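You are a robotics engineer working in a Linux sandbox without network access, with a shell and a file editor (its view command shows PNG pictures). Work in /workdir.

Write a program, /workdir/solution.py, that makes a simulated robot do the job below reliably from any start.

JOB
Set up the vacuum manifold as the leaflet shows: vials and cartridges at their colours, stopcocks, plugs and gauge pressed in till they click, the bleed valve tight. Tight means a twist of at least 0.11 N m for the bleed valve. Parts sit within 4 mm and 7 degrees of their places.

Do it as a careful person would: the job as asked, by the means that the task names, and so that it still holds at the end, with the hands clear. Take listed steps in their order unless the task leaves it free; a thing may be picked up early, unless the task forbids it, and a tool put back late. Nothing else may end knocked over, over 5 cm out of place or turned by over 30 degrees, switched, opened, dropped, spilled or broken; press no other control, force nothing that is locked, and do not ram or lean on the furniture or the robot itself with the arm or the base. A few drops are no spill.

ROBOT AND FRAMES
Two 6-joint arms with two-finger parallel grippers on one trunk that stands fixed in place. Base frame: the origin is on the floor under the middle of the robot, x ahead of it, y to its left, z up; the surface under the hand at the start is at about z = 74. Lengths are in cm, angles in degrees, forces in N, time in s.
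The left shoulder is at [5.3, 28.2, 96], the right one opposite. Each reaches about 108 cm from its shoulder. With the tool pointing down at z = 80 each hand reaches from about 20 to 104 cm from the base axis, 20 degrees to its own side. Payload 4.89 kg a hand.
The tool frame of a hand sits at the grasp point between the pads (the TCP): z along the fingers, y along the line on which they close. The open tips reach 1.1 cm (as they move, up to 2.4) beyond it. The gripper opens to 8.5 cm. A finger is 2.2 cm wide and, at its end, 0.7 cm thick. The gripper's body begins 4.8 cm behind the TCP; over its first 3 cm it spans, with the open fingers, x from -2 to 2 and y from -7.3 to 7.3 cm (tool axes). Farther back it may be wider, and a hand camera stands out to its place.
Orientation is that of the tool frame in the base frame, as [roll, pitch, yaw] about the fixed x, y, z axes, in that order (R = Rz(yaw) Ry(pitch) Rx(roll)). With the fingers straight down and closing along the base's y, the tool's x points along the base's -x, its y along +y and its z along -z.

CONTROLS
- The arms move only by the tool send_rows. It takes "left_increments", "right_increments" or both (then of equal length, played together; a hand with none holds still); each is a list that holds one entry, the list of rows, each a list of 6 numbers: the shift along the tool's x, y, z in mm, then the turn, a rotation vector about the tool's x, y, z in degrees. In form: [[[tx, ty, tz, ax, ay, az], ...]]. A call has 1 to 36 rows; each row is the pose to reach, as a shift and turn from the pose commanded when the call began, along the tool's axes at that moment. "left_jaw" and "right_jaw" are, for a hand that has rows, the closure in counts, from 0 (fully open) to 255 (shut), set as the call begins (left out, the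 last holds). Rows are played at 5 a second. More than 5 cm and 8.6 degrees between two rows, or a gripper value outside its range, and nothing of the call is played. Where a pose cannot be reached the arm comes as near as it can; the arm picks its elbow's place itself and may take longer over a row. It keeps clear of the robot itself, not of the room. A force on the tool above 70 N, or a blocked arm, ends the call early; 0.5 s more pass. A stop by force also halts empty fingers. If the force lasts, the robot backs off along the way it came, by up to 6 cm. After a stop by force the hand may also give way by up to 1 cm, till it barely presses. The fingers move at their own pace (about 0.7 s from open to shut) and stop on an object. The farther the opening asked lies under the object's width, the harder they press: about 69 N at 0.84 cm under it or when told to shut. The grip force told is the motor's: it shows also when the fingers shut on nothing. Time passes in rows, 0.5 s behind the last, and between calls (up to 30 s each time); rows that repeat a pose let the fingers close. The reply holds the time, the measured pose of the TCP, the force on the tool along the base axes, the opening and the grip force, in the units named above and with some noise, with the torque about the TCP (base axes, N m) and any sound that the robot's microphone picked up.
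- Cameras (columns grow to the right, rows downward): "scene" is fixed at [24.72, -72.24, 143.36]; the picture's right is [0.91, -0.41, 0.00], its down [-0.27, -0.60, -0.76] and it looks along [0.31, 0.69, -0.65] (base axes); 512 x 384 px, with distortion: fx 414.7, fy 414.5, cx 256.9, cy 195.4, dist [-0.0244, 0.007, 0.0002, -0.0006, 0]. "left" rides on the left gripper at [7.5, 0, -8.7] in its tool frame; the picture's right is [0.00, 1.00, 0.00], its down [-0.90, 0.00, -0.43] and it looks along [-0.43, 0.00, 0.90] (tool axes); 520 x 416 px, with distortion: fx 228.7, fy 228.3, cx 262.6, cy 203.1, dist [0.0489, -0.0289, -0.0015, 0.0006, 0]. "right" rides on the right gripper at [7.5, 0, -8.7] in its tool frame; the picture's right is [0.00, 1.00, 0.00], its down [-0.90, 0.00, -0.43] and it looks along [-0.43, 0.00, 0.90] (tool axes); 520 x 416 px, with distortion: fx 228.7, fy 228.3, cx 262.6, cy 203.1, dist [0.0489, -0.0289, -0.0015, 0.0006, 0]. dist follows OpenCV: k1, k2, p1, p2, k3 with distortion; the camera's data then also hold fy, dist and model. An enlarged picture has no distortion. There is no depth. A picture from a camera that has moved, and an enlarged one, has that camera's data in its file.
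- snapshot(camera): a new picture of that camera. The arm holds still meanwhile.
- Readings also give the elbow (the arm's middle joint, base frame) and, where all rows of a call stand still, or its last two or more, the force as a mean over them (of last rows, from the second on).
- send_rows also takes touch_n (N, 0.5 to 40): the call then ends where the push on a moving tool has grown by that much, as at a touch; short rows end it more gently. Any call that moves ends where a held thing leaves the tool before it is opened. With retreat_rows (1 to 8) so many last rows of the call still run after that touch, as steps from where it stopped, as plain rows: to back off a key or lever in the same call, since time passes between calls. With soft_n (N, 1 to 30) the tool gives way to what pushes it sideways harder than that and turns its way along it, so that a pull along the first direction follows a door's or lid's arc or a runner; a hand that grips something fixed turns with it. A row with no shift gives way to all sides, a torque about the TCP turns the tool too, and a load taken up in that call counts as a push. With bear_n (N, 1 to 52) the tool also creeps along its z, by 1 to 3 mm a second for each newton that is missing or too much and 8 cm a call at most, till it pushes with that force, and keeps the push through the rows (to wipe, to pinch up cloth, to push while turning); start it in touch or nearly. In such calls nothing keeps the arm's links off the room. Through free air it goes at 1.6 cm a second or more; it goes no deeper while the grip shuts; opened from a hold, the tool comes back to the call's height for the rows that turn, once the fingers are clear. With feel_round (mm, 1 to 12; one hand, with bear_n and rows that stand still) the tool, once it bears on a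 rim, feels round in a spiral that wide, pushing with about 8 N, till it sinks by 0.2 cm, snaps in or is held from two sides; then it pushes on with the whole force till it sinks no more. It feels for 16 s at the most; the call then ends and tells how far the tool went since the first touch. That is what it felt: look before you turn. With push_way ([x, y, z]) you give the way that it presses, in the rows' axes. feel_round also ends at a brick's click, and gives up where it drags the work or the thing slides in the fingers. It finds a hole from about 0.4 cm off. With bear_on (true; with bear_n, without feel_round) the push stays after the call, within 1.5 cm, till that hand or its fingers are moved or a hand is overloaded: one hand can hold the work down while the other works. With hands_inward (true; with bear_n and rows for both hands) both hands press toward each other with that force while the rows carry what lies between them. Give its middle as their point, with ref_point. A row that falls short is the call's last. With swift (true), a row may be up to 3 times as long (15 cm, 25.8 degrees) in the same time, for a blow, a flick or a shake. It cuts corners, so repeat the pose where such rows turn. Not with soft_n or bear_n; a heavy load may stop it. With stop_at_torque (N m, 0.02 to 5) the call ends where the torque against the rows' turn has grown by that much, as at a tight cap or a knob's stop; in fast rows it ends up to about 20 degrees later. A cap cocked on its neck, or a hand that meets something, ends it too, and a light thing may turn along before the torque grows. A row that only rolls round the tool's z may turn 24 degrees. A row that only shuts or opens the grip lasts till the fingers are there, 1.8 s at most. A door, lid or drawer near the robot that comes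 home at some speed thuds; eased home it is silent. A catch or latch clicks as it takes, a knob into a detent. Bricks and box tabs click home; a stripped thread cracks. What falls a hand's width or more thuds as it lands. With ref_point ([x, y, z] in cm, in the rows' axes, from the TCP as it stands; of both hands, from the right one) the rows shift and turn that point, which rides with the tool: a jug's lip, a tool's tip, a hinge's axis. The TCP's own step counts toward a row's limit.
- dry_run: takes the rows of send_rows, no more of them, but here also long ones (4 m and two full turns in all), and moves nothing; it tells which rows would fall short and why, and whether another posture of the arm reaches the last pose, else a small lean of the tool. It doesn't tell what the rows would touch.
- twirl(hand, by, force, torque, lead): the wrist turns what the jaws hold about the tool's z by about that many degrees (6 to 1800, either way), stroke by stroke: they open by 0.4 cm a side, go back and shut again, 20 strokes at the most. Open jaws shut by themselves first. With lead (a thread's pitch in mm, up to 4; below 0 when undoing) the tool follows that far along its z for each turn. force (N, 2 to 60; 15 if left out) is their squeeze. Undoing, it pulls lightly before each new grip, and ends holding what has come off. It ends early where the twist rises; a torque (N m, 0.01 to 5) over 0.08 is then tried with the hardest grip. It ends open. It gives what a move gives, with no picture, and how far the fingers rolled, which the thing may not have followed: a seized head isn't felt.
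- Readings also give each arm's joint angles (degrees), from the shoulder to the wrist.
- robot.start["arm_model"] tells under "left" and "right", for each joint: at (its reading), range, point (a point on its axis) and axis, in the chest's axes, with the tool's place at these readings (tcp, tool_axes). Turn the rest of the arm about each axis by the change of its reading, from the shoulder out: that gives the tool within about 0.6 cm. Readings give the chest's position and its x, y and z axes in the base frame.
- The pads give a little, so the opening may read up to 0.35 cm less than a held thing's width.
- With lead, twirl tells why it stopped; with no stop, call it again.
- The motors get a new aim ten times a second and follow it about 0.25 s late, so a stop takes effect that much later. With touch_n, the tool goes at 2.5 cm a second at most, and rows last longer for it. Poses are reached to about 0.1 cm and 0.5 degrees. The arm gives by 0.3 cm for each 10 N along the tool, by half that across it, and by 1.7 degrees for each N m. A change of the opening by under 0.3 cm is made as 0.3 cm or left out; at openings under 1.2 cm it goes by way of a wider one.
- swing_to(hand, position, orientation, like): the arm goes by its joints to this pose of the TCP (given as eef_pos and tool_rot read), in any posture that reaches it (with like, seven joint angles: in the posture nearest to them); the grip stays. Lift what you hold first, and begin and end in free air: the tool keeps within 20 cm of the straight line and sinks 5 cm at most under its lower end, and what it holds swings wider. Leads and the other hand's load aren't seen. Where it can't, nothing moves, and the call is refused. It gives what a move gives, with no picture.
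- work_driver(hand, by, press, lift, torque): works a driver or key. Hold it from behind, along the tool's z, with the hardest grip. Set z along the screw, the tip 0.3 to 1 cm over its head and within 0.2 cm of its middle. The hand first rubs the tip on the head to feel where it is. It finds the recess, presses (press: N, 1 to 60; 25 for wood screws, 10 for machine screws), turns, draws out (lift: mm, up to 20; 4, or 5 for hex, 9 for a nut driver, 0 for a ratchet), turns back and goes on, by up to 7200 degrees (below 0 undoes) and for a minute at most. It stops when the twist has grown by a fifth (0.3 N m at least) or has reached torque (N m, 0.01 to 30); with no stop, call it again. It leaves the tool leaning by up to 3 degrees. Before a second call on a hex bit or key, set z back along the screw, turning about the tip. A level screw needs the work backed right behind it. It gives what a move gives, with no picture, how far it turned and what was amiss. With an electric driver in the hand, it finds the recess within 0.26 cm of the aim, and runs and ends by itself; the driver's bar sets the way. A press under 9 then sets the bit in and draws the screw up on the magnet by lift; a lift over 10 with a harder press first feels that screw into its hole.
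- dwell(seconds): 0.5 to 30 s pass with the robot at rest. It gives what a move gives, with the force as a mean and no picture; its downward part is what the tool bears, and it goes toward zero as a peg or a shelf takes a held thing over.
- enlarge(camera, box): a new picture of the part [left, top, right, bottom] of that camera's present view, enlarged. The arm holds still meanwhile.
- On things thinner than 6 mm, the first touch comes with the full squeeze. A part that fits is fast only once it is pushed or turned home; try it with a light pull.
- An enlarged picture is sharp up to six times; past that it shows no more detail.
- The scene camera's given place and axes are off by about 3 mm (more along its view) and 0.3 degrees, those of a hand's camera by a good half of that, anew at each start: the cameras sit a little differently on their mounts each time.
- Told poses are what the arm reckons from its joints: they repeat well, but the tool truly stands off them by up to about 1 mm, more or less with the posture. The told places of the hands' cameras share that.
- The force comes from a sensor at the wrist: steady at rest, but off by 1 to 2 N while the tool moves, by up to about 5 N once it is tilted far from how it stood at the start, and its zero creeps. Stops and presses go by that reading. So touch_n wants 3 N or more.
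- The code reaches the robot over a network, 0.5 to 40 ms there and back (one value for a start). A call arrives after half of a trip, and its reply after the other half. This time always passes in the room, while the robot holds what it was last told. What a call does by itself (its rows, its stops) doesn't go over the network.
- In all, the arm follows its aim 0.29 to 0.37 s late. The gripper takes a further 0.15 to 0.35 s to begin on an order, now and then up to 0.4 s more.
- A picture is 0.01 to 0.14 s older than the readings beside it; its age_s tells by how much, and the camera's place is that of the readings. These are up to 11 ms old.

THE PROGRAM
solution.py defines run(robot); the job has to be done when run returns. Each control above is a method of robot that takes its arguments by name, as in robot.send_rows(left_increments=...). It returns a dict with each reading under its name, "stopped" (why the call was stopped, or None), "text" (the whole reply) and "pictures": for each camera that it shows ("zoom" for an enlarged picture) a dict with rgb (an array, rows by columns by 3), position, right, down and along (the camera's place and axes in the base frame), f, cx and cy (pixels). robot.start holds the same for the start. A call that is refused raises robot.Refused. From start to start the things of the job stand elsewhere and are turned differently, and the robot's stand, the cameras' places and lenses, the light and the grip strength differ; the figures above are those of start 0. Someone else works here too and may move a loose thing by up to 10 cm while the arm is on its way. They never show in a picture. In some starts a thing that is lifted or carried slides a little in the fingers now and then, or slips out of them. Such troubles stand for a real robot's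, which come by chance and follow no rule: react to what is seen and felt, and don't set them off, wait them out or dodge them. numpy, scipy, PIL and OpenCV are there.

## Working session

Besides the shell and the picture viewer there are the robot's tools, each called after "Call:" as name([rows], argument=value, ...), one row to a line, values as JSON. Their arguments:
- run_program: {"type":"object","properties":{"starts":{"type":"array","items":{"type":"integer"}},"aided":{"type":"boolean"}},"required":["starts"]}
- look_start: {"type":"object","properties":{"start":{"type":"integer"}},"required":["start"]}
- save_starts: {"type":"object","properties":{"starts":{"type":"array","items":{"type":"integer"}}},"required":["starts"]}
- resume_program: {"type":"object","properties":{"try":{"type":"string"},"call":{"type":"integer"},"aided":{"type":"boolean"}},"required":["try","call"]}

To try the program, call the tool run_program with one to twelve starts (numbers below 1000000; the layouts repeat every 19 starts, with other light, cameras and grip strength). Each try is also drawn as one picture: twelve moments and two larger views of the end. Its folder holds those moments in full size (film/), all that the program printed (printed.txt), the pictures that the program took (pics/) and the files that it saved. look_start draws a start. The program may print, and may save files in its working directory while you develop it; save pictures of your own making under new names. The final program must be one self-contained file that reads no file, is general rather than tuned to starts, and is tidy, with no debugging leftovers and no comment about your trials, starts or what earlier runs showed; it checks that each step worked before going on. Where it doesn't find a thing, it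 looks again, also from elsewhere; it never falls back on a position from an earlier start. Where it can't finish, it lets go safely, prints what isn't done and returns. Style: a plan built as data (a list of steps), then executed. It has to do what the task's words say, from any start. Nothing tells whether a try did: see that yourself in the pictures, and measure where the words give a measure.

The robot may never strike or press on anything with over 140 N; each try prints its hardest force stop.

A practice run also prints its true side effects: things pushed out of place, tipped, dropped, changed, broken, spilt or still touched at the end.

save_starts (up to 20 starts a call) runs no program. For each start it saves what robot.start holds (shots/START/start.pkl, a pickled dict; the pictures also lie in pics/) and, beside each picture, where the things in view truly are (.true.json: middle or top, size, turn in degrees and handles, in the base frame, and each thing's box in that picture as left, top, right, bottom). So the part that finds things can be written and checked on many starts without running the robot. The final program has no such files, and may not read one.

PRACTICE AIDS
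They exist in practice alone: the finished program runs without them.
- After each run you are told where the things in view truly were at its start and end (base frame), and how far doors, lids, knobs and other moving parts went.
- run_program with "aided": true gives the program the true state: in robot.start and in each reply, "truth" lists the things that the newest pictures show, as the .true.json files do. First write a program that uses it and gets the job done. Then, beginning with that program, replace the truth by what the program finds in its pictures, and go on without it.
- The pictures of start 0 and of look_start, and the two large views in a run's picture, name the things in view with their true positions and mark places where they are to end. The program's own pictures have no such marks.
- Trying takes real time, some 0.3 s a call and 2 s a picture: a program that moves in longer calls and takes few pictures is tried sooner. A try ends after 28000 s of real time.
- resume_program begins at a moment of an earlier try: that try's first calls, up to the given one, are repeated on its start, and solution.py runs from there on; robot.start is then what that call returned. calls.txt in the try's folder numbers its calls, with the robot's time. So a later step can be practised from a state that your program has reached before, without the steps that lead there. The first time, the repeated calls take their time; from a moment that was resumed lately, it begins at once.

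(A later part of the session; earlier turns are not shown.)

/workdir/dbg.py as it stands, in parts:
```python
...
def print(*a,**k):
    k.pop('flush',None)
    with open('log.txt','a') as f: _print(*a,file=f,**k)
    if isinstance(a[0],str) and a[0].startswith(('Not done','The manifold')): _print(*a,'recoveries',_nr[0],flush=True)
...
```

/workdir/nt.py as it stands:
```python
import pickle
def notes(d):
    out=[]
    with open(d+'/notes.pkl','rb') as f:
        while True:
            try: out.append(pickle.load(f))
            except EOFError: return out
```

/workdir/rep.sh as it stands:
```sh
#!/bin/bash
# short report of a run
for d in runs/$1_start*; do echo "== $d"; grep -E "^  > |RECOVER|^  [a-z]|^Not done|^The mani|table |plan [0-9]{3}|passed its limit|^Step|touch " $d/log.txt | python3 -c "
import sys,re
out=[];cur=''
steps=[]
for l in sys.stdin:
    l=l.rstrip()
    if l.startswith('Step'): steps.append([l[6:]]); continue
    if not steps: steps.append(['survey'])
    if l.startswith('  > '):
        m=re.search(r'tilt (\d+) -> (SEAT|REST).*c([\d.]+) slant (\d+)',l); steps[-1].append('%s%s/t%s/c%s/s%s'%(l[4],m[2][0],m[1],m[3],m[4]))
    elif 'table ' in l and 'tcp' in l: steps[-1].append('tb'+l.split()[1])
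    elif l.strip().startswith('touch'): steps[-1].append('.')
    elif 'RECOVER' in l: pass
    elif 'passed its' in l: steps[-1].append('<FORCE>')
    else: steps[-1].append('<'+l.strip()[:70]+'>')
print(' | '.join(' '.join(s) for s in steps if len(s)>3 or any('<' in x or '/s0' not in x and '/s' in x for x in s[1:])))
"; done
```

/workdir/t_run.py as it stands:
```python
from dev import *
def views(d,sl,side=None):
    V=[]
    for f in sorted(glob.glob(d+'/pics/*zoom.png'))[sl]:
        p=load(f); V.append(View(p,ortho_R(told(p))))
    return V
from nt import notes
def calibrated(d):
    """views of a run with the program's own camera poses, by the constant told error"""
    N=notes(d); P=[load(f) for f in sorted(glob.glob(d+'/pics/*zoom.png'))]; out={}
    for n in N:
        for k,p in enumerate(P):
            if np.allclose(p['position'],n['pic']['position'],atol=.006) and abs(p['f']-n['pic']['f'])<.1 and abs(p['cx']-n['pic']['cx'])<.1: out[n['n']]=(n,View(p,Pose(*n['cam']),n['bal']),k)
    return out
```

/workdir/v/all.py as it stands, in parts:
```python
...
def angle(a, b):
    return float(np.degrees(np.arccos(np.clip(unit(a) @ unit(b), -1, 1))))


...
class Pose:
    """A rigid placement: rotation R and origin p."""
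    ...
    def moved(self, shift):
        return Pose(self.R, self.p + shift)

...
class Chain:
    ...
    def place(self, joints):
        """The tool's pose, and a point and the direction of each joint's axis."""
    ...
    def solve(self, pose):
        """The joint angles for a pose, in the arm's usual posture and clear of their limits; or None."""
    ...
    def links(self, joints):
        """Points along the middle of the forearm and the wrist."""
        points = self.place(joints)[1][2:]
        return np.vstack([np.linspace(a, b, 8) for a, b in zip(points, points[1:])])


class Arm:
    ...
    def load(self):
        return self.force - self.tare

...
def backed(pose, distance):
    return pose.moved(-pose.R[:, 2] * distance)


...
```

Call:
run_program(starts=[1,21,25,17], aided=true)

```text
start 1: the program ran to its end; ended at 374 s after 128 calls; force stops 0; side effects: none; picture: runs/017_start1/film.png
truly, at the start (base frame, cm): vial carrier middle [53.7, 26.1, 78.3], turned -87.0 degrees; manifold lid middle [56.8, -1.7, 76.2], turned 99.0 degrees; red-banded vial middle [64.2, 24.6, 78.2], turned -94.0 degrees; red-banded cartridge middle [87.2, 21.1, 77.7], turned -19.0 degrees; yellow-banded vial middle [64.9, 33.4, 78.2], turned -94.0 degrees; yellow-banded cartridge middle [85.6, 12.5, 77.7], turned -141.0 degrees; green-banded vial middle [63.9, 20.2, 78.2], turned -94.0 degrees; green-banded cartridge middle [91.1, 21.4, 77.7], turned -8.0 degrees; blue-banded vial middle [64.6, 29.0, 78.2], turned -94.0 degrees; blue-banded cartridge middle [76.8, 22.8, 78.5], turned -90.0 degrees; luer stopcock middle [69.1, -22.9, 74.6], turned -88.0 degrees; luer stopcock middle [63.2, -36.7, 74.6], turned -84.0 degrees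; luer stopcock middle [70.1, -42.8, 75.1], turned -171.0 degrees; luer stopcock middle [78.4, -46.8, 74.6], turned -35.0 degrees; blanking plug middle [61.4, -22.6, 74.7], turned 55.0 degrees; blanking plug middle [56.2, -42.8, 74.7], turned -147.0 degrees
truly, at the end (base frame, cm): vial carrier middle [53.7, 26.1, 78.3], turned -87.0 degrees; manifold lid middle [56.8, -1.7, 76.2], turned 99.0 degrees; red-banded vial middle [64.2, 24.6, 78.2], turned -94.0 degrees; red-banded cartridge middle [87.2, 21.1, 77.7], turned -19.0 degrees; yellow-banded vial middle [64.9, 33.4, 78.2], turned -94.0 degrees; yellow-banded cartridge middle [85.6, 12.5, 77.7], turned -141.0 degrees; green-banded vial middle [63.9, 20.2, 78.2], turned -94.0 degrees; green-banded cartridge middle [91.1, 21.4, 77.7], turned -8.0 degrees; blue-banded vial middle [64.6, 29.0, 78.2], turned -94.0 degrees; blue-banded cartridge middle [76.8, 22.8, 78.5], turned -90.0 degrees; luer stopcock middle [69.1, -22.9, 74.6], turned -88.0 degrees; luer stopcock middle [63.2, -36.7, 74.6], turned -84.0 degrees; luer stopcock middle [78.4, -46.8, 74.6], turned -35.0 degrees; blanking plug middle [61.4, -22.6, 74.7], turned 55.0 degrees; blanking plug middle [56.2, -42.8, 74.7], turned -147.0 degrees; vacuum gauge middle [86.4, -31.0, 76.2], turned -32.0 degrees
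Not done: bleed valve, gauge, carrier, blue vial, green vial, yellow vial, red vial, lid, right plug, left plug, stopcock at blue, stopcock at green, stopcock at yellow, stopcock at red, blue cartridge, green cartridge, yellow cartridge, red cartridge recoveries 6

start 21: the program ran to its end; ended at 1817 s after 899 calls; force stops 0; side effects: none; picture: runs/017_start21/film.png
truly, at the start (base frame, cm): vial carrier middle [55.1, 35.8, 78.3], turned -93.0 degrees; manifold lid middle [56.7, 8.5, 76.2], turned -83.0 degrees; red-banded vial middle [64.9, 30.9, 78.2], turned -94.0 degrees; red-banded cartridge middle [74.8, 37.9, 77.7], turned 81.0 degrees; yellow-banded vial middle [65.5, 39.6, 78.2], turned -94.0 degrees; yellow-banded cartridge middle [84.6, 21.5, 78.5], turned -84.0 degrees; green-banded vial middle [64.6, 26.5, 78.2], turned -94.0 degrees; green-banded cartridge middle [74.6, 49.7, 77.7], turned 44.0 degrees; blue-banded vial middle [65.2, 35.3, 78.2], turned -94.0 degrees; blue-banded cartridge middle [74.7, 33.2, 77.7], turned 16.0 degrees; luer stopcock middle [60.9, -10.3, 74.6], turned 11.0 degrees; luer stopcock middle [64.2, -25.8, 77.2], turned -89.0 degrees; luer stopcock middle [67.3, -28.8, 75.2], turned 10.0 degrees; luer stopcock middle [64.4, -34.6, 77.2], turned -89.0 degrees; blanking plug middle [53.5, -9.8, 74.7], turned -118.0 degrees; blanking plug middle [63.9, -15.5, 74.7], turned -180.0 degrees
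truly, at the end (base frame, cm): vial carrier middle [70.3, 7.6, 79.3], turned -90.0 degrees; manifold lid middle [70.3, 7.5, 85.4], turned -90.0 degrees; red-banded vial middle [70.1, 14.0, 79.2], turned -139.0 degrees; red-banded cartridge middle [70.2, 13.9, 90.9], turned 6.0 degrees; yellow-banded vial middle [70.3, 10.8, 79.2], turned -154.0 degrees; yellow-banded cartridge middle [70.3, 10.6, 90.9], turned -84.0 degrees; green-banded vial middle [70.2, 4.4, 79.2], turned -168.0 degrees; green-banded cartridge middle [70.2, 4.3, 90.9], turned -31.0 degrees; blue-banded vial middle [70.3, 1.1, 79.2], turned -123.0 degrees; blue-banded cartridge middle [70.3, 1.1, 90.9], turned -15.0 degrees; luer stopcock middle [69.9, 10.7, 85.9], turned -91.0 degrees; luer stopcock middle [70.0, 4.3, 85.9], turned -89.0 degrees; luer stopcock middle [69.9, 13.9, 85.9], turned -90.0 degrees; luer stopcock middle [70.0, 1.1, 85.8], turned -90.0 degrees; blanking plug middle [70.3, -2.1, 86.0], turned -151.0 degrees; blanking plug middle [70.2, 17.1, 86.0], turned -21.0 degrees
The manifold is set up. recoveries 1

start 25: the program ran to its end; ended at 578 s after 138 calls; force stops 0; side effects: none; picture: runs/017_start25/film.png
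truly, at the start (base frame, cm): vial carrier middle [44.6, 24.4, 78.3], turned -90.0 degrees; manifold lid middle [47.2, -7.8, 76.2], turned -89.0 degrees; red-banded vial middle [54.2, 18.2, 78.2], turned -86.0 degrees; red-banded cartridge middle [81.0, 10.6, 77.7], turned 135.0 degrees; yellow-banded vial middle [53.6, 27.0, 78.2], turned -86.0 degrees; yellow-banded cartridge middle [69.2, -0.1, 77.7], turned -88.0 degrees; green-banded vial middle [54.5, 13.8, 78.2], turned -86.0 degrees; green-banded cartridge middle [73.5, 28.3, 77.7], turned -91.0 degrees; blue-banded vial middle [53.9, 22.6, 78.2], turned -86.0 degrees; blue-banded cartridge middle [74.0, 18.7, 77.7], turned -97.0 degrees; luer stopcock middle [44.3, -25.7, 74.6], turned 174.0 degrees; luer stopcock middle [53.5, -38.9, 74.6], turned -29.0 degrees; luer stopcock middle [57.1, -41.1, 77.2], turned -92.0 degrees; luer stopcock middle [56.9, -45.5, 77.2], turned -92.0 degrees; blanking plug middle [51.0, -29.1, 74.7], turned 60.0 degrees; blanking plug middle [50.0, -40.2, 74.7], turned -27.0 degrees
truly, at the end (base frame, cm): vial carrier middle [44.6, 24.4, 78.3], turned -90.0 degrees; manifold lid middle [47.2, -7.8, 76.2], turned -89.0 degrees; red-banded vial middle [54.2, 18.2, 78.2], turned -86.0 degrees; red-banded cartridge middle [81.0, 10.6, 77.7], turned 135.0 degrees; yellow-banded vial middle [53.6, 27.0, 78.2], turned -86.0 degrees; yellow-banded cartridge middle [69.2, -0.1, 77.7], turned -88.0 degrees; green-banded vial middle [54.5, 13.8, 78.2], turned -86.0 degrees; green-banded cartridge middle [73.5, 28.3, 77.7], turned -91.0 degrees; blue-banded vial middle [53.9, 22.6, 78.2], turned -86.0 degrees; blue-banded cartridge middle [74.0, 18.7, 77.7], turned -97.0 degrees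; luer stopcock middle [44.3, -25.7, 74.6], turned 174.0 degrees; luer stopcock middle [53.5, -38.9, 74.6], turned -29.0 degrees; luer stopcock middle [57.1, -41.1, 77.2], turned -92.0 degrees; luer stopcock middle [56.9, -45.5, 77.2], turned -92.0 degrees; blanking plug middle [51.0, -29.1, 74.7], turned 60.0 degrees; blanking plug middle [50.0, -40.2, 74.7], turned -27.0 degrees
Not done: gauge, carrier, blue vial, green vial, yellow vial, red vial, lid, right plug, left plug, stopcock at blue, stopcock at green, stopcock at yellow, stopcock at red, blue cartridge, green cartridge, yellow cartridge, red cartridge recoveries 6

start 17: the program ran to its end; ended at 1279 s after 609 calls; force stops 0; side effects: pressed on extraction table with the arm or base; picture: runs/017_start17/film.png
truly, at the start (base frame, cm): vial carrier middle [48.3, 41.6, 78.3], turned 94.0 degrees; manifold lid middle [52.7, 6.1, 76.2], turned 98.0 degrees; red-banded vial middle [59.6, 32.6, 78.2], turned -89.0 degrees; red-banded cartridge middle [78.6, 28.3, 77.7], turned -170.0 degrees; yellow-banded vial middle [59.5, 41.4, 78.2], turned -89.0 degrees; yellow-banded cartridge middle [66.6, 25.7, 77.7], turned -144.0 degrees; green-banded vial middle [59.7, 28.2, 78.2], turned -89.0 degrees; green-banded cartridge middle [68.5, 55.0, 77.7], turned 113.0 degrees; blue-banded vial middle [59.5, 37.0, 78.2], turned -89.0 degrees; blue-banded cartridge middle [66.9, 36.7, 77.7], turned 169.0 degrees; luer stopcock middle [56.5, -19.8, 74.6], turned -78.0 degrees; luer stopcock middle [57.6, -24.8, 74.6], turned -174.0 degrees; luer stopcock middle [64.1, -27.4, 77.2], turned -96.0 degrees; luer stopcock middle [54.4, -37.3, 74.6], turned 24.0 degrees; blanking plug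 middle [53.4, -10.9, 74.7], turned 160.0 degrees; blanking plug middle [49.9, -24.5, 76.4], turned -92.0 degrees
truly, at the end (base frame, cm): vial carrier middle [65.3, 7.5, 79.3], turned 90.0 degrees; manifold lid middle [53.6, -20.6, 76.8], turned 89.0 degrees; red-banded vial middle [65.2, 13.9, 79.2], turned -134.0 degrees; red-banded cartridge middle [78.6, 28.3, 77.7], turned -170.0 degrees; yellow-banded vial middle [65.2, 10.8, 79.2], turned -149.0 degrees; yellow-banded cartridge middle [66.6, 25.7, 77.7], turned -144.0 degrees; green-banded vial middle [65.2, 4.4, 79.2], turned -103.0 degrees; green-banded cartridge middle [68.5, 55.0, 77.7], turned 113.0 degrees; blue-banded vial middle [65.3, 1.1, 79.2], turned -119.0 degrees; blue-banded cartridge middle [66.9, 36.7, 77.7], turned 169.0 degrees; luer stopcock middle [58.6, -20.4, 74.6], turned -76.0 degrees; luer stopcock middle [64.1, -27.4, 77.2], turned -96.0 degrees; luer stopcock middle [54.4, -37.3, 74.6], turned 24.0 degrees; blanking plug middle [53.6, -11.1, 77.7], turned 178.0 degrees; blanking plug middle [53.3, -30.2, 77.3], turned -93.0 degrees; vacuum gauge middle [68.1, -9.1, 79.8], turned -125.0 degrees
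Not done: left plug, stopcock at blue, stopcock at green, stopcock at yellow, stopcock at red, blue cartridge, green cartridge, yellow cartridge, red cartridge recoveries 6
```

```bash
cd /workdir; ./rep.sh 017; for s in 1 25; do grep -E "^   [a-z].* m[01]" runs/017_start$s/log.txt | grep -E "gauge|valve|tank|leaflet"; done; awk '/Step: bleed/{p=1} p' runs/017_start1/log.txt | cut -c1-200 | head -20
```

```text
== runs/017_start1
bleed valve rS/t0/c0.1/s0 <the valve slipped out of the fingers> <there is no way to take the valve> <there is no way to take the valve> <there is no way to take the valve> <there is no way to take the valve> <there is no way to take the valve> <Not done: bleed valve, gauge, carrier, blue vial, green vial, yellow v>
== runs/017_start17
gauge rS/t3/c0.1/s0 . . . | left plug rS/t90/c1.6/s78 tb-0.13 . <the plug gave way in the fingers> rS/t0/c0.1/s0 <the lid is no longer where it was> rS/t0/c0.1/s0 <the lid is no longer where it was> rS/t0/c0.1/s0 <the lid is no longer where it was> rS/t1/c0.1/s0 <the lid is no longer where it was> rS/t1/c0.1/s0 <the lid is no longer where it was> <Not done: left plug, stopcock at blue, stopcock at green, stopcock at >
== runs/017_start21
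gauge rR/t155/c2.0/s130 . rS/t88/c0.7/s78 . . . . | carrier lS/t0/c0.1/s0 <the carrier slipped out of the fingers> lS/t0/c0.1/s0 . | right plug rS/t90/c1.0/s42 tb-0.23 . | left plug rR/t90/c1.4/s90 tb-0.30 . rS/t91/c0.5/s42 tb-0.21 . | stopcock at yellow rS/t91/c1.2/s42 tb-0.20 . | stopcock at red rR/t105/c2.4/s91 tb-0.25 . rS/t90/c1.2/s42 tb-0.19 . | yellow cartridge lS/t0/c0.0/s0 . . | red cartridge lS/t0/c0.1/s0 . <The manifold is set up.>
== runs/017_start25
gauge <there is no way to take the gauge> <there is no way to take the gauge> <there is no way to take the gauge> <there is no way to take the gauge> <there is no way to take the gauge> <there is no way to take the gauge> <Not done: gauge, carrier, blue vial, green vial, yellow vial, red vial>
   tank [70.33 -5.55 78.98] tilt 0 m0.79
   leaflet [99.68 -5.04 86.5 ] tilt 31 m0.89
   gauge rack [ 77.81 -34.04  75.17] tilt 0 m0.92
   valve [ 80.74 -22.75  75.54] tilt 0 m0.99
   gauge [ 86.37 -31.12  76.49] tilt 0 m0.59
   tank [ 60.34 -10.51  79.01] tilt 0 m0.84
   leaflet [ 91.14 -15.28  86.33] tilt 30 m0.93
   gauge rack [ 69.8  -36.37  75.08] tilt 0 m0.92
   valve [ 71.16 -25.38  75.47] tilt 0 m0.99
   gauge [ 79.77 -40.86  75.92] tilt 180 m0.66
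Step: bleed valve
  > right valve [ 80.73 -22.74  75.59] tilt 0 -> SEAT c0.1 slant 0 handtilt 0>0 ex1
 [1] last valve m0.97 tip shift [-0.02  0.01 -0.02] turn [ 0.  0. -0.] 
    grip tcp [ 80.75 -22.75  78.44] L [ 1.  -0.1  1.2] gap 2.56/81
   t138 r [ 78.91 -22.02  89.38] F [ 0.7 -0.4  0.3] gap 0.00/58N | stopped in row 4 (right hand): the held thing left the tool; the commanded pose is now the measured one
  the valve slipped out of the fingers
!! RECOVER 1
  there is no way to take the valve
!! RECOVER 2
  there is no way to take the valve
!! RECOVER 3
  there is no way to take the valve
!! RECOVER 4
  there is no way to take the valve
!! RECOVER 5
  there is no way to take the valve
!! RECOVER 6
Not done: bleed valve, gauge, carrier, blue vial, green vial, yellow vial, red vial, lid, right plug, left plug, stopcock at blue, stopcock at green, stopcock at yellow, stopcock at red, blue cartridg
```

```bash
cd /workdir && awk '/Step: right plug/{p=1} p' runs/017_start17/log.txt | cut -c1-220 | head -60
```

```text
Step: right plug
  > right plug [ 49.96 -24.56  76.44] tilt 0 -> SEAT c0.1 slant 0 handtilt 0>0 ex1
 [32] last plug m0.82 tip shift [-0.03  0.03 -0.01] turn [-0.   0.1  0. ] err [ 0.09 -0.03  0.05] tilt 0/0
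    grip tcp [ 49.97 -24.52  79.23] L [0.2 0.8 0.1] gap 1.41/66
 [33] hold plug m0.92 tip shift [-0.    0.    0.05] turn [0. 0. 0.] err [0.01 0.07 0.  ] tilt 0/0
 [34] aim lid m0.72 tip shift [-0.01  0.03 -0.01] turn [-0.  -0.   0.1] err [0.05 0.05 0.04] tilt 0/0
   t796 r [65.39 -2.17 89.71] F [-0.3  0.6 -0.6] gap 1.41/66N | stopped in row 18 (right hand): TOUCH
    touch 0.78 tip [65.41 -2.18 85.28] L [-0.5  0.3 -0.8] gap 1.41/66
    press 6 tip [65.4  -2.16 84.87] L [-1.2 -1.4 19.6] gap 1.41/66
   t807 r [65.35 -2.15 88.83] F [-0.4 -0.9 21.2] gap 1.41/66N | heard: snap
    press 2 tip [65.4  -2.16 84.4 ] L [-0.6 -1.2 21. ] gap 1.41/66
    relax tip [65.3  -2.17 84.4 ] L [-0.6  0.7  2.2] gap 1.41/65
 [35] confirm plug m0.85 tip shift [ 0.11 -0.06  0.04] turn [ 0.8  0.2 -0.1] err [ 0.01 -0.01  0.05] tilt 1/0
     off [-0.11 -0.06 -0.04] tilt 0.9 yaw 0.1
Step: left plug
   plan 6s
  > right plug [ 53.47 -10.98  74.75] tilt 90 -> SEAT c1.6 slant 78 handtilt 12>78 ex1
 [36] last plug m0.80 tip shift [0.03 0.05 0.01] turn [ 0.3  0.  -0.6] err [ 0.06 -0.01  0.05] tilt 90/90
   t837 r [ 54.33 -11.24  76.55] F [-0.3  0.7  0.2] gap 2.74/0N | stopped in row 7 (right hand): TOUCH
    table -0.13 tcp [ 54.33 -11.24  76.55] L [-0.5  0.4  0. ] gap 2.74/0
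    grip tcp [ 54.33 -11.22  76.65] L [-0.4  0.5 -0.6] gap 1.41/65
 [37] hold plug m0.94 tip shift [ 0.01  0.01 -0.01] turn [0.  0.2 0. ] err [-0.07  0.02 -0.02] tilt 0/0
 [38] aim lid m0.60 tip shift [-0.06 -0.01 -0.03] turn [-0. -0.  0.] err [0.07 0.05 0.07] tilt 0/0
   t854 r [63.51 16.55 87.88] F [ 3.4 -3.1  5.1] gap 1.41/66N | stopped in row 18 (right hand): TOUCH
    touch 0.85 tip [65.36 17.05 85.36] L [-0.3 -0.1  0.5] gap 1.41/66
    press 11 tip [65.36 17.04 85.01] L [-3.  -0.6 20.6] gap 1.41/66
   t888 r [63.42 16.51 86.99] F [ 4.4 -1.7 50.7] gap 1.41/66N | the right forearm leant on something, up to 8 N
   t889 r [63.42 16.51 86.98] F [ 4.3 -5.  52.8] gap 1.41/66N | the right forearm leant on something, up to 27 N
   t890 r [63.42 16.51 86.98] F [ 8.1 -5.8 45.2] gap 1.41/66N | the right forearm leant on something, up to 42 N / hardest press of base, trunk or arm so far: 41 N
   t892 r [63.42 16.51 86.98] F [ 3.9 -3.  43.9] gap 1.41/66N | the right forearm leant on something, up to 55 N / hardest press of base, trunk or arm so far: 54 N
   t893 r [63.44 16.51 86.99] F [-14.5  -7.2   6.7] gap 1.41/66N | the right forearm leant on something, up to 77 N / hardest press of base, trunk or arm so far: 75 N / stopped in row 3 (right hand): the arm was blocked 
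   t894 r [63.27 16.44 87.1 ] F [3.8 1.8 3.2] gap 1.41/66N | the right forearm leant on something, up to 27 N / hardest press of base, trunk or arm so far: 75 N
   t896 r [63.26 16.43 87.15] F [ 4.  -0.9  3.7] gap 1.41/66N | the right forearm leant on something, up to 54 N / hardest press of base, trunk or arm so far: 75 N
   t897 r [63.28 16.43 87.19] F [ 3.8 -2.4  3.2] gap 1.41/66N | the right forearm leant on something, up to 71 N / hardest press of base, trunk or arm so far: 75 N
   t899 r [63.34 16.48 87.19] F [ 3.3 -3.1  2.8] gap 1.41/65N | the right forearm leant on something, up to 84 N / hardest press of base, trunk or arm so far: 84 N / stopped in row 3 (right hand): the arm was blocked (fo
   t900 r [63.36 16.51 87.28] F [ 4.1 -3.7  2.7] gap 1.41/66N | the right forearm leant on something, up to 24 N / hardest press of base, trunk or arm so far: 84 N
   t901 r [63.31 16.52 87.36] F [ 4.  -3.1  2.4] gap 1.41/66N | the right forearm leant on something, up to 51 N / hardest press of base, trunk or arm so far: 84 N
   t903 r [63.35 16.52 87.41] F [ 3.8 -3.8  3. ] gap 1.41/66N | the right forearm leant on something, up to 74 N / hardest press of base, trunk or arm so far: 84 N
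   t904 r [63.36 16.52 87.5 ] F [ 3.9 -3.3  3. ] gap 1.41/66N | the right forearm leant on something, up to 83 N / hardest press of base, trunk or arm so far: 84 N
   t905 r [63.39 16.54 87.39] F [ 3.5 -2.9  3.5] gap 1.41/66N | the right forearm leant on something, up to 84 N / hardest press of base, trunk or arm so far: 84 N / stopped in row 2 (right hand): the arm was blocked (fo
   t906 r [63.45 16.59 87.5 ] F [ 3.9 -3.3  3.3] gap 1.41/65N | the right forearm leant on something, up to 34 N / hardest press of base, trunk or arm so far: 84 N
   t908 r [63.43 16.63 87.62] F [ 3.6 -3.1  3.7] gap 1.41/66N | the right forearm leant on something, up to 46 N / hardest press of base, trunk or arm so far: 84 N
   t909 r [63.42 16.61 87.66] F [ 3.4 -3.1  3.5] gap 1.41/65N | the right forearm leant on something, up to 60 N / hardest press of base, trunk or arm so far: 84 N
   t910 r [63.44 16.61 87.72] F [ 3.7 -3.1  3.5] gap 1.41/66N | the right forearm leant on something, up to 80 N / hardest press of base, trunk or arm so far: 84 N
   t911 r [63.53 16.64 87.73] F [ 3.6 -3.3  3.4] gap 1.41/66N | the right forearm leant on something, up to 83 N / hardest press of base, trunk or arm so far: 84 N / stopped in row 3 (right hand): the arm was blocked (fo
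   t912 r [63.57 16.74 87.84] F [ 3.5 -2.5  2.6] gap 1.41/66N | the right forearm leant on something, up to 43 N / hardest press of base, trunk or arm so far: 84 N
   t914 r [63.56 16.75 87.91] F [ 3.7 -2.2  2.7] gap 1.41/66N | the right forearm leant on something, up to 50 N / hardest press of base, trunk or arm so far: 84 N
   t915 r [63.53 16.73 87.96] F [ 3.6 -2.5  2.7] gap 1.41/65N | the right forearm leant on something, up to 68 N / hardest press of base, trunk or arm so far: 84 N
   t916 r [63.72 16.79 87.98] F [ 3.2 -3.4  2.6] gap 1.41/66N | the right forearm leant on something, up to 82 N / hardest press of base, trunk or arm so far: 84 N / stopped in row 3 (right hand): the arm was blocked (fo
   t918 r [63.69 16.79 88.07] F [ 3.8 -3.   3.2] gap 1.41/66N | the right forearm leant on something, up to 32 N / hardest press of base, trunk or arm so far: 84 N
   t919 r [63.66 16.81 88.16] F [ 3.3 -3.7  3. ] gap 1.41/66N | the right forearm leant on something, up to 47 N / hardest press of base, trunk or arm so far: 84 N
   t920 r [63.63 16.78 88.21] F [ 3.5 -3.3  3.2] gap 1.41/66N | the right forearm leant on something, up to 67 N / hardest press of base, trunk or arm so far: 84 N
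   t922 r [63.62 16.76 88.26] F [ 3.7 -2.8  3.4] gap 1.41/66N | the right forearm leant on something, up to 81 N / hardest press of base, trunk or arm so far: 84 N
    press 39 tip [65.68 17.42 85.94] L [ 0.   0.2 -1.2] gap 1.41/66
   t923 r [63.75 16.81 88.23] F [ 3.7 -2.7  3.3] gap 1.41/66N | the right forearm leant on something, up to 82 N / hardest press of base, trunk or arm so far: 84 N / stopped in row 3 (right hand): the arm was blocked (fo
   t924 r [63.74 16.83 88.25] F [ 3.7 -3.3  3.6] gap 1.41/66N | the right forearm leant on something, up to 22 N / hardest press of base, trunk or arm so far: 84 N
   t925 r [63.74 16.8  88.29] F [ 3.8 -3.   3.2] gap 1.41/66N | the right forearm leant on something, up to 23 N / hardest press of base, trunk or arm so far: 84 N
   t927 r [63.74 16.79 88.29] F [ 3.8 -2.7  3.6] gap 1.41/65N | the right forearm leant on something, up to 23 N / hardest press of base, trunk or arm so far: 84 N
   t928 r [63.79 16.83 88.31] F [ 3.6 -3.5  3.7] gap 1.41/66N | the right forearm leant on something, up to 31 N / hardest press of base, trunk or arm so far: 84 N
    relax tip [65.85 17.49 86.  ] L [-0.1 -0.5 -0.9] gap 1.41/66
```

```bash
cd /workdir && awk '/Step: right plug/{p=1} p' runs/017_start17/log.txt | sed -n '61,110p' | cut -c1-200 | grep -v "forearm"; cat > t_a17.py <<'E'
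from t_run import *
import pickle
class Rb: start=pickle.load(open('shots/17/start.pkl','rb'))
arm=Arm(Rb,'right')
for n in notes('runs/017_start17'):
    if n['n']==38:
        P=Pose(*n['tool']); P=Pose(P.R,(63.42,16.51,86.99)); j=arm.chain.solve(P); print(j,arm.chain.place(j)[1].round(1),P.R[:,2])
# all goal poses so far: lowest link heights
for d in sorted(glob.glob('runs/01[4-7]_start*')):
    if not os.path.exists(d+'/notes.pkl'): continue
    out=[]
    for n in notes(d):
        if n['tag'] in('aim','last'):
            P=Pose(*n['tool']); P=P.moved(-Z*3.3) if n['tag']=='aim' else backed(P,-5)
            if angle(P.R[:,2],-Z)>20 and 'cartr' not in n['b'][0]:
                j=arm.chain.solve(P)
                if j is not None:
                    z=arm.chain.links(j)[:,2].min()-74
                    if z<12.5: out.append('%s %.1f'%(n['tag'],z))
    print(d,out)
E
python3 t_a17.py
```

```text
  the plug gave way in the fingers
!! RECOVER 1
   t945 r [ 54.33 -11.21  80.55] F [-1.3  2.5  5. ] gap 1.41/66N | hardest press of base, trunk or arm so far: 84 N
   t946 r [ 54.31 -11.21  80.55] F [-2.7  0.6 10.6] gap 1.41/65N | hardest press of base, trunk or arm so far: 84 N
 [39] slid? plug m0.45 tip shift [-0.1   0.    0.62] turn [ -0.6 -19.2  -0. ] err [-0.05  0.04  0.04] tilt 70/58
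 [40] hold plug m0.30 tip shift [-0.02  0.01 -0.01] turn [-0.  0.  0.] err [ 0.06 -0.    0.15] tilt 90/58
   t948 r [ 54.32 -11.21  80.53] F [-5.5 -0.3 24.9] gap 1.41/66N | hardest press of base, trunk or arm so far: 84 N
   t949 r [ 54.4  -11.21  80.49] F [-6.7 -1.9 37.2] gap 1.41/66N | hardest press of base, trunk or arm so far: 84 N
   t950 r [ 54.49 -11.24  80.41] F [0.3 1.8 1.5] gap 1.41/66N | hardest press of base, trunk or arm so far: 84 N / stopped in row 3 (right hand): TOUCH
   t952 r [ 54.34 -11.25  80.43] F [-0.6  0.9 -0.6] gap 2.24/0N | hardest press of base, trunk or arm so far: 84 N
   t954 r [ 55.1  -11.51  84.31] F [-0.7  0.4 -1.6] gap 2.24/0N | hardest press of base, trunk or arm so far: 84 N
   t958 r [ 55.57 -11.7   90.28] F [-1.   1.1 -1. ] gap 2.24/0N | hardest press of base, trunk or arm so far: 84 N
   t960 r [ 59.09 -19.93  88.58] F [-0.1  0.6  0. ] gap 2.24/0N | hardest press of base, trunk or arm so far: 84 N
   t963 r [ 50.15 -11.01  88.45] F [-0.1  0.2 -0.2] gap 2.24/0N | hardest press of base, trunk or arm so far: 84 N
   t966 r [59.07 -1.81 94.46] F [ 0.2  0.8 -1.1] gap 2.24/0N | hardest press of base, trunk or arm so far: 84 N
   t967 r [59.13 -1.88 94.48] F [-0.3  0.2 -0.3] gap 2.24/0N | hardest press of base, trunk or arm so far: 84 N
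   t974 r [ 59.13 -19.94  88.  ] F [ 0.2 -0.1  0. ] gap 2.24/0N | hardest press of base, trunk or arm so far: 84 N
   t976 r [ 50.19 -10.9   88.04] F [ 0.2  0.2 -0.4] gap 2.24/0N | hardest press of base, trunk or arm so far: 84 N
   t979 r [59.2  -1.88 93.94] F [-0.8  0.4  0. ] gap 2.24/0N | hardest press of base, trunk or arm so far: 84 N
   t990 r [70.89  8.06 94.45] F [-0.2 -0.1 -0.2] gap 2.24/0N | hardest press of base, trunk or arm so far: 84 N
   t992 r [62.   17.06 94.48] F [ 0.2  0.4 -0.4] gap 2.24/0N | hardest press of base, trunk or arm so far: 84 N
   t994 r [60.85  7.11 94.37] F [ 0.4  0.4 -0.2] gap 2.24/0N | hardest press of base, trunk or arm so far: 84 N
  > right plug [ 53.7  -10.93  77.61] tilt 0 -> SEAT c0.1 slant 0 handtilt 0>0 ex1
   t998 r [ 53.61 -10.88  85.46] F [-0.4  0.2  0.4] gap 2.62/0N | hardest press of base, trunk or arm so far: 84 N
 [41] last plug m0.51 tip shift [-0.01  0.05 -0.01] turn [-0.  0.  0.] err [ 0.5  -0.07 -0.08] tilt 0/25
   t1000 r [ 53.76 -10.87  83.45] F [-0.2  0.4  0.1] gap 2.62/0N | hardest press of base, trunk or arm so far: 84 N
   t1003 r [ 53.68 -10.92  80.48] F [0.4 0.5 0.4] gap 2.62/0N | hardest press of base, trunk or arm so far: 84 N
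   t1005 r [ 53.67 -10.88  80.6 ] F [0.6 2.2 2.8] gap 1.48/66N | hardest press of base, trunk or arm so far: 84 N
    grip tcp [ 53.67 -10.88  80.6 ] L [  7.3   4.1 -34.4] gap 1.48/66
   t1007 r [ 53.63 -10.88  84.5 ] F [ 0.2  0.2 -2.2] gap 1.41/66N | hardest press of base, trunk or arm so far: 84 N
   t1012 r [65.42 17.13 92.23] F [ 0.   0.8 -1.9] gap 1.41/66N | hardest press of base, trunk or arm so far: 84 N
 [42] hold plug m0.65 tip shift [ 0.04 -0.    0.08] turn [ 0.   0.5 -0. ] err [ 0.34 -0.09 -0.14] tilt 0/15
 [43] aim lid m0.07 tip shift [ 0.05 -0.02  0.  ] turn [ 0.  -0.  -0.1] 
  the lid is no longer where it was
!! RECOVER 2
   t1014 r [65.43 17.11 95.23] F [-0.1  0.5 -2.6] gap 1.41/66N | hardest press of base, trunk or arm so far: 84 N
   t1018 r [ 53.63 -10.88  84.45] F [-0.5  0.1 -2. ] gap 1.41/66N | hardest press of base, trunk or arm so far: 84 N
 [44] hold plug m0.70 tip shift [ 0.02 -0.   -0.  ] turn [ 0.   0.3 -0. ] err [ 0.35  0.01 -0.11] tilt 0/15
   t1020 r [ 53.6  -10.87  83.94] F [-0.7  0.5 -1.5] gap 1.41/65N | hardest press of base, trunk or arm so far: 84 N
   t1023 r [ 53.62 -10.87  80.41] F [-0.6  0.   0.1] gap 1.37/66N | hardest press of base, trunk or arm so far: 84 N / stopped in row 15 (right hand): TOUCH
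   t1025 r [ 53.62 -10.87  80.42] F [-0.2 -0.3  0.3] gap 2.24/0N | hardest press of base, trunk or arm so far: 84 N
   t1027 r [ 53.57 -10.92  84.4 ] F [-0.9  0.7 -0.2] gap 2.24/0N | hardest press of base, trunk or arm so far: 84 N
[ 44.35  63.13  84.28 224.01 118.88   6.56] [[  6.  -42.   96. ]
 [ -3.6 -32.1  96. ]
 [ 32.6 -15.  115.2]
 [ 47.7  -0.2  82.2]
 [ 38.8   8.8  82.2]
 [ 50.   13.   89.9]] [ 0.95  0.25 -0.2 ]
runs/014_start0 ['last 12.1', 'last 12.1', 'last 11.8', 'last 12.1']
runs/014_start12 ['last 12.3', 'last 12.1', 'last 11.6', 'last 11.8']
runs/014_start14 ['last 12.0', 'last 12.3', 'last 11.4', 'last 11.3', 'last 11.3', 'last 12.0']
runs/014_start3 ['last 12.0', 'last 12.1', 'last 11.8', 'last 12.1']
runs/016_start13 ['last 11.8', 'last 12.0', 'last 12.2', 'last 11.6']
runs/016_start2 ['aim 10.1', 'last 10.9', 'last 12.1', 'last 11.9', 'last 11.6']
runs/016_start4 ['last 12.0', 'last 12.0', 'last 11.8']
runs/016_start6 []
runs/017_start1 []
runs/017_start17 ['aim 8.2']
runs/017_start21 ['aim 10.0', 'last 12.1', 'last 11.5', 'last 12.1', 'last 11.7']
runs/017_start25 []
```

View /workdir/runs/017_start17/film.png

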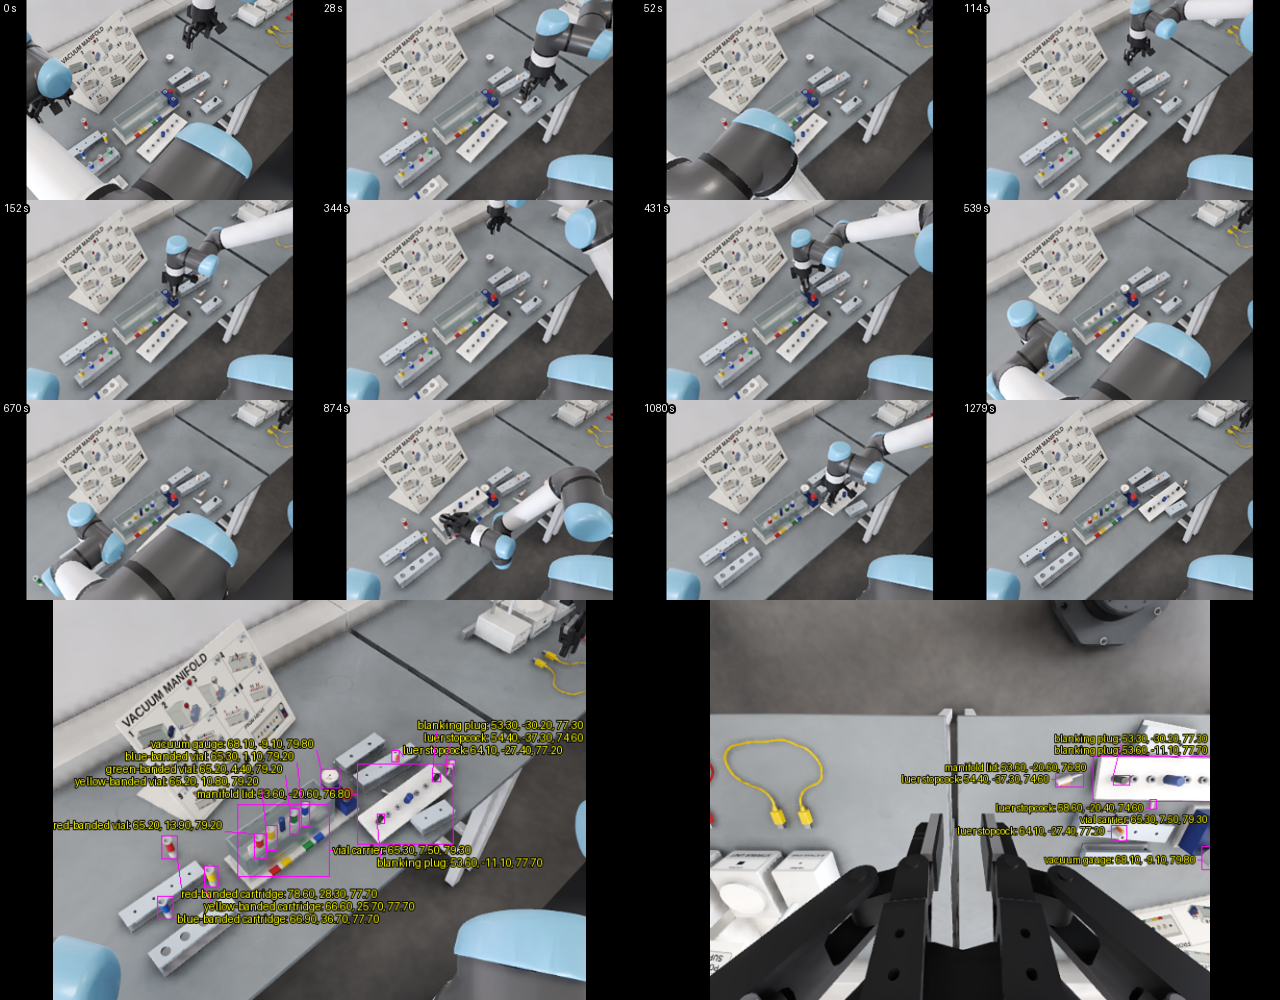

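```bash
cd /workdir; ls; wc -l src/*.py dbg.py; cat mk.sh; cat rep.sh; cat dbg.py
```

```text
__pycache__
dbg.py
dev.py
dv.py
ed.py
exp.py
explib.py
mk.sh
mont.py
nt.py
ortho.py
pics
rep.sh
runs
shots
solution.py
src
src_ctx3
src_ctx4
src_ctx5
start0
sv
t_a17.py
t_big.py
t_big2.py
t_body.py
t_body2.py
t_cal.py
t_cal2.py
t_dim.py
t_dim2.py
t_dis.py
t_dis2.py
t_dis3.py
t_dis4.py
t_fing.py
t_fp.py
t_g.py
t_g6.py
t_g7.py
t_h1.py
t_leaf.py
t_mount.py
t_plan.py
t_rim.py
t_run.py
t_small.py
t_tank.py
t_w2.py
t_why.py
tr.py
tri.py
tune.py
v
x1.py
x2.py
x3.py
xlib.py
   359 src/a_shapes.py
   175 src/b_vision.py
   261 src/c_search.py
   262 src/d_arm.py
   198 src/e_bench.py
   165 src/f_grasp.py
   112 src/g_moves.py
   272 src/h_skills.py
   189 src/i_plan.py
    63 dbg.py
  2056 total
#!/bin/bash
cd /workdir; cat src/[a-z]_*.py dbg.py "$@" > solution.py; python3 -m py_compile solution.py && echo built
#!/bin/bash
# short report of a run
for d in runs/$1_start*; do echo "== $d"; grep -E "^  > |RECOVER|^  [a-z]|^Not done|^The mani|table |plan [0-9]{3}|passed its limit|^Step|touch " $d/log.txt | python3 -c "
import sys,re
out=[];cur=''
steps=[]
for l in sys.stdin:
    l=l.rstrip()
    if l.startswith('Step'): steps.append([l[6:]]); continue
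    if not steps: steps.append(['survey'])
    if l.startswith('  > '):
        m=re.search(r'tilt (\d+) -> (SEAT|REST).*c([\d.]+) slant (\d+)',l); steps[-1].append('%s%s/t%s/c%s/s%s'%(l[4],m[2][0],m[1],m[3],m[4]))
    elif 'table ' in l and 'tcp' in l: steps[-1].append('tb'+l.split()[1])
    elif l.strip().startswith('touch'): steps[-1].append('.')
    elif 'RECOVER' in l: pass
    elif 'passed its' in l: steps[-1].append('<FORCE>')
    else: steps[-1].append('<'+l.strip()[:70]+'>')
print(' | '.join(' '.join(s) for s in steps if len(s)>3 or any('<' in x or '/s0' not in x and '/s' in x for x in s[1:])))
"; done


# ---- dev only
np.set_printoptions(precision=2,suppress=True,linewidth=200)
import pickle,os,re,time
_print=print
def print(*a,**k):
    k.pop('flush',None)
    with open('log.txt','a') as f: _print(*a,file=f,**k)
    if isinstance(a[0],str) and a[0].startswith(('Not done','The manifold')): _print(*a,'recoveries',_nr[0],flush=True)
BENCH=[]; _bi=Bench.__init__
def _init(self,robot): BENCH.append(self); _bi(self,robot)
Bench.__init__=_init
_n=[0]; VERB=[True]; TRUTH=[]
def _crop(view,things,size=360):
    s=size/view.size[0]; im=cv2.resize(view.raw[:,:,::-1],None,fx=s,fy=s,interpolation=cv2.INTER_AREA); im=(255*(im/255.)**.8).astype(np.uint8)
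    for t,c in zip(things,((0,255,255),(255,0,255))):
        for a in view.outline(t)[1]: cv2.circle(im,tuple(np.round(((a+.5)*s-.5)*16).astype(int)),12,c,-1,cv2.LINE_AA,4)
    return im
def note(tag,arm,view,a,b):
    _n[0]+=1; d=arm.pose.R.T@(b.pose.p-a.pose.p); r=arm.pose.R.T@Rotation.from_matrix(b.pose.R@a.pose.R.T).as_rotvec(degrees=True)
    tr=[t for t in TRUTH if np.linalg.norm(b.middle-t['centre'])<1.5 and b.kind in t['name']]
    print(f' [{_n[0]}] {tag} {b.name} m{b.match:.2f} tip shift',d,'turn',r.round(1),('err %s tilt %.0f/%s'%(b.middle-tr[0]['centre'],angle(b.axis,Z),tr[0]['tilt'])+(' yaw %.0f/%.0f'%(heading(b.pose.R[:,0]),wrap(tr[0].get('yaw')-90)) if b.kind=='stopcock' else '')) if tr else '')
    pk=lambda t:(t.name,t.pose.R,t.pose.p)
    with open('notes.pkl','ab') as f: pickle.dump(dict(n=_n[0],tag=tag,pic={k:view.picture[k] for k in('f','cx','cy','position')},cam=(view.camera.R,view.camera.p),bal=view.balance,tool=(arm.pose.R,arm.pose.p),gap=arm.gap,a=pk(a),b=pk(b),truth=list(TRUTH),things=[pk(t) for t in BENCH[0].things()]),f)
    im=_crop(view,[a,b]); cv2.putText(im,f'{_n[0]} {tag}',(4,16),0,.55,(0,255,0),1); cv2.imwrite(f'n{_n[0]:03d}.png',im)
_STD=tuple(f'{s}_{k}' for s in('left','right') for k in('eef_pos','tool_rot','ft_force','wrist_torque','finger_gap','grasp_force','joint angles','elbow','mean force'))+('clock','chest','left joints','right joints')
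_read=Arm.read
def read(self,reply):
    _read(self,reply)
    extra=[l.replace("the force on the tool changed by as much as was asked; the commanded pose now lies on the row's line, as far along as the tool got",'TOUCH') for l in reply['text'].split('\n') if l.strip() and not l.startswith(_STD+('stops so far',))]
    if extra or VERB[0]==2: print('   t%.0f'%reply['clock'],self.side[0],self.pose.p,'F',self.force.round(1),'gap %.2f/%.0fN'%(self.gap,reply[self.side+'_grasp_force']),'|',' / '.join(extra)[:300])
    return reply
Arm.read=read
def picture(self,box):
    r=self.robot.enlarge(camera=self.side,box=[int(v) for v in box]); TRUTH[:]=r.get('truth') or []
    return r['pictures']['zoom']
Arm.picture=picture
def state(arm,tag=''):
    print('   ',tag,('tip %s'%(arm.pose@arm.held.pose).p) if arm.held else 'tcp %s'%arm.pose.p,'L',arm.load.round(1),'gap %.2f/%.0f'%(arm.gap,arm.squeeze))
def show(bench):
    for t in bench.things(): print('  ',t.name,t.middle,'tilt %.0f m%.2f'%(angle(t.axis,Z),t.match))

def describe(p):
    t=p.part.pose@p.grasp.pose; g=p.goal.pose@p.grasp.pose
    print('  >',p.arm.side,p.part.name,p.part.middle,'tilt %.0f ->'%angle(p.part.axis,Z),'SEAT' if p.goal.final else 'REST %s'%p.goal.pose.p,'c%.1f slant %.0f handtilt %.0f>%.0f ex%d'%(p.cost,angle(p.grasp.pose.R[:,2],-Z),angle(t.R[:,2],-Z),angle(g.R[:,2],-Z),len(p.exit)),flush=True)

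def START():
    m=re.search(r'start(\d+)',os.getcwd()); return int(m.group(1)) if m else -1
_plan=build_plan; SUB={}
def build_plan(strip):
    print(os.getcwd(),strip); show(BENCH[0])
    return [s for s in _plan(strip) if s.part.split()[-1] in SUB.get(START(),(s.part.split()[-1],))]
_rec=recover; _nr=[0]
def recover(bench):
    _nr[0]+=1; print('!! RECOVER',_nr[0],flush=True)
    if _nr[0]>12: raise SystemExit
    _rec(bench)
_pm=plan_move
def plan_move(*a):
    t=time.process_time(); p=_pm(*a); t=time.process_time()-t
    if t>5: print('   plan %.0fs'%t)
    return p
```

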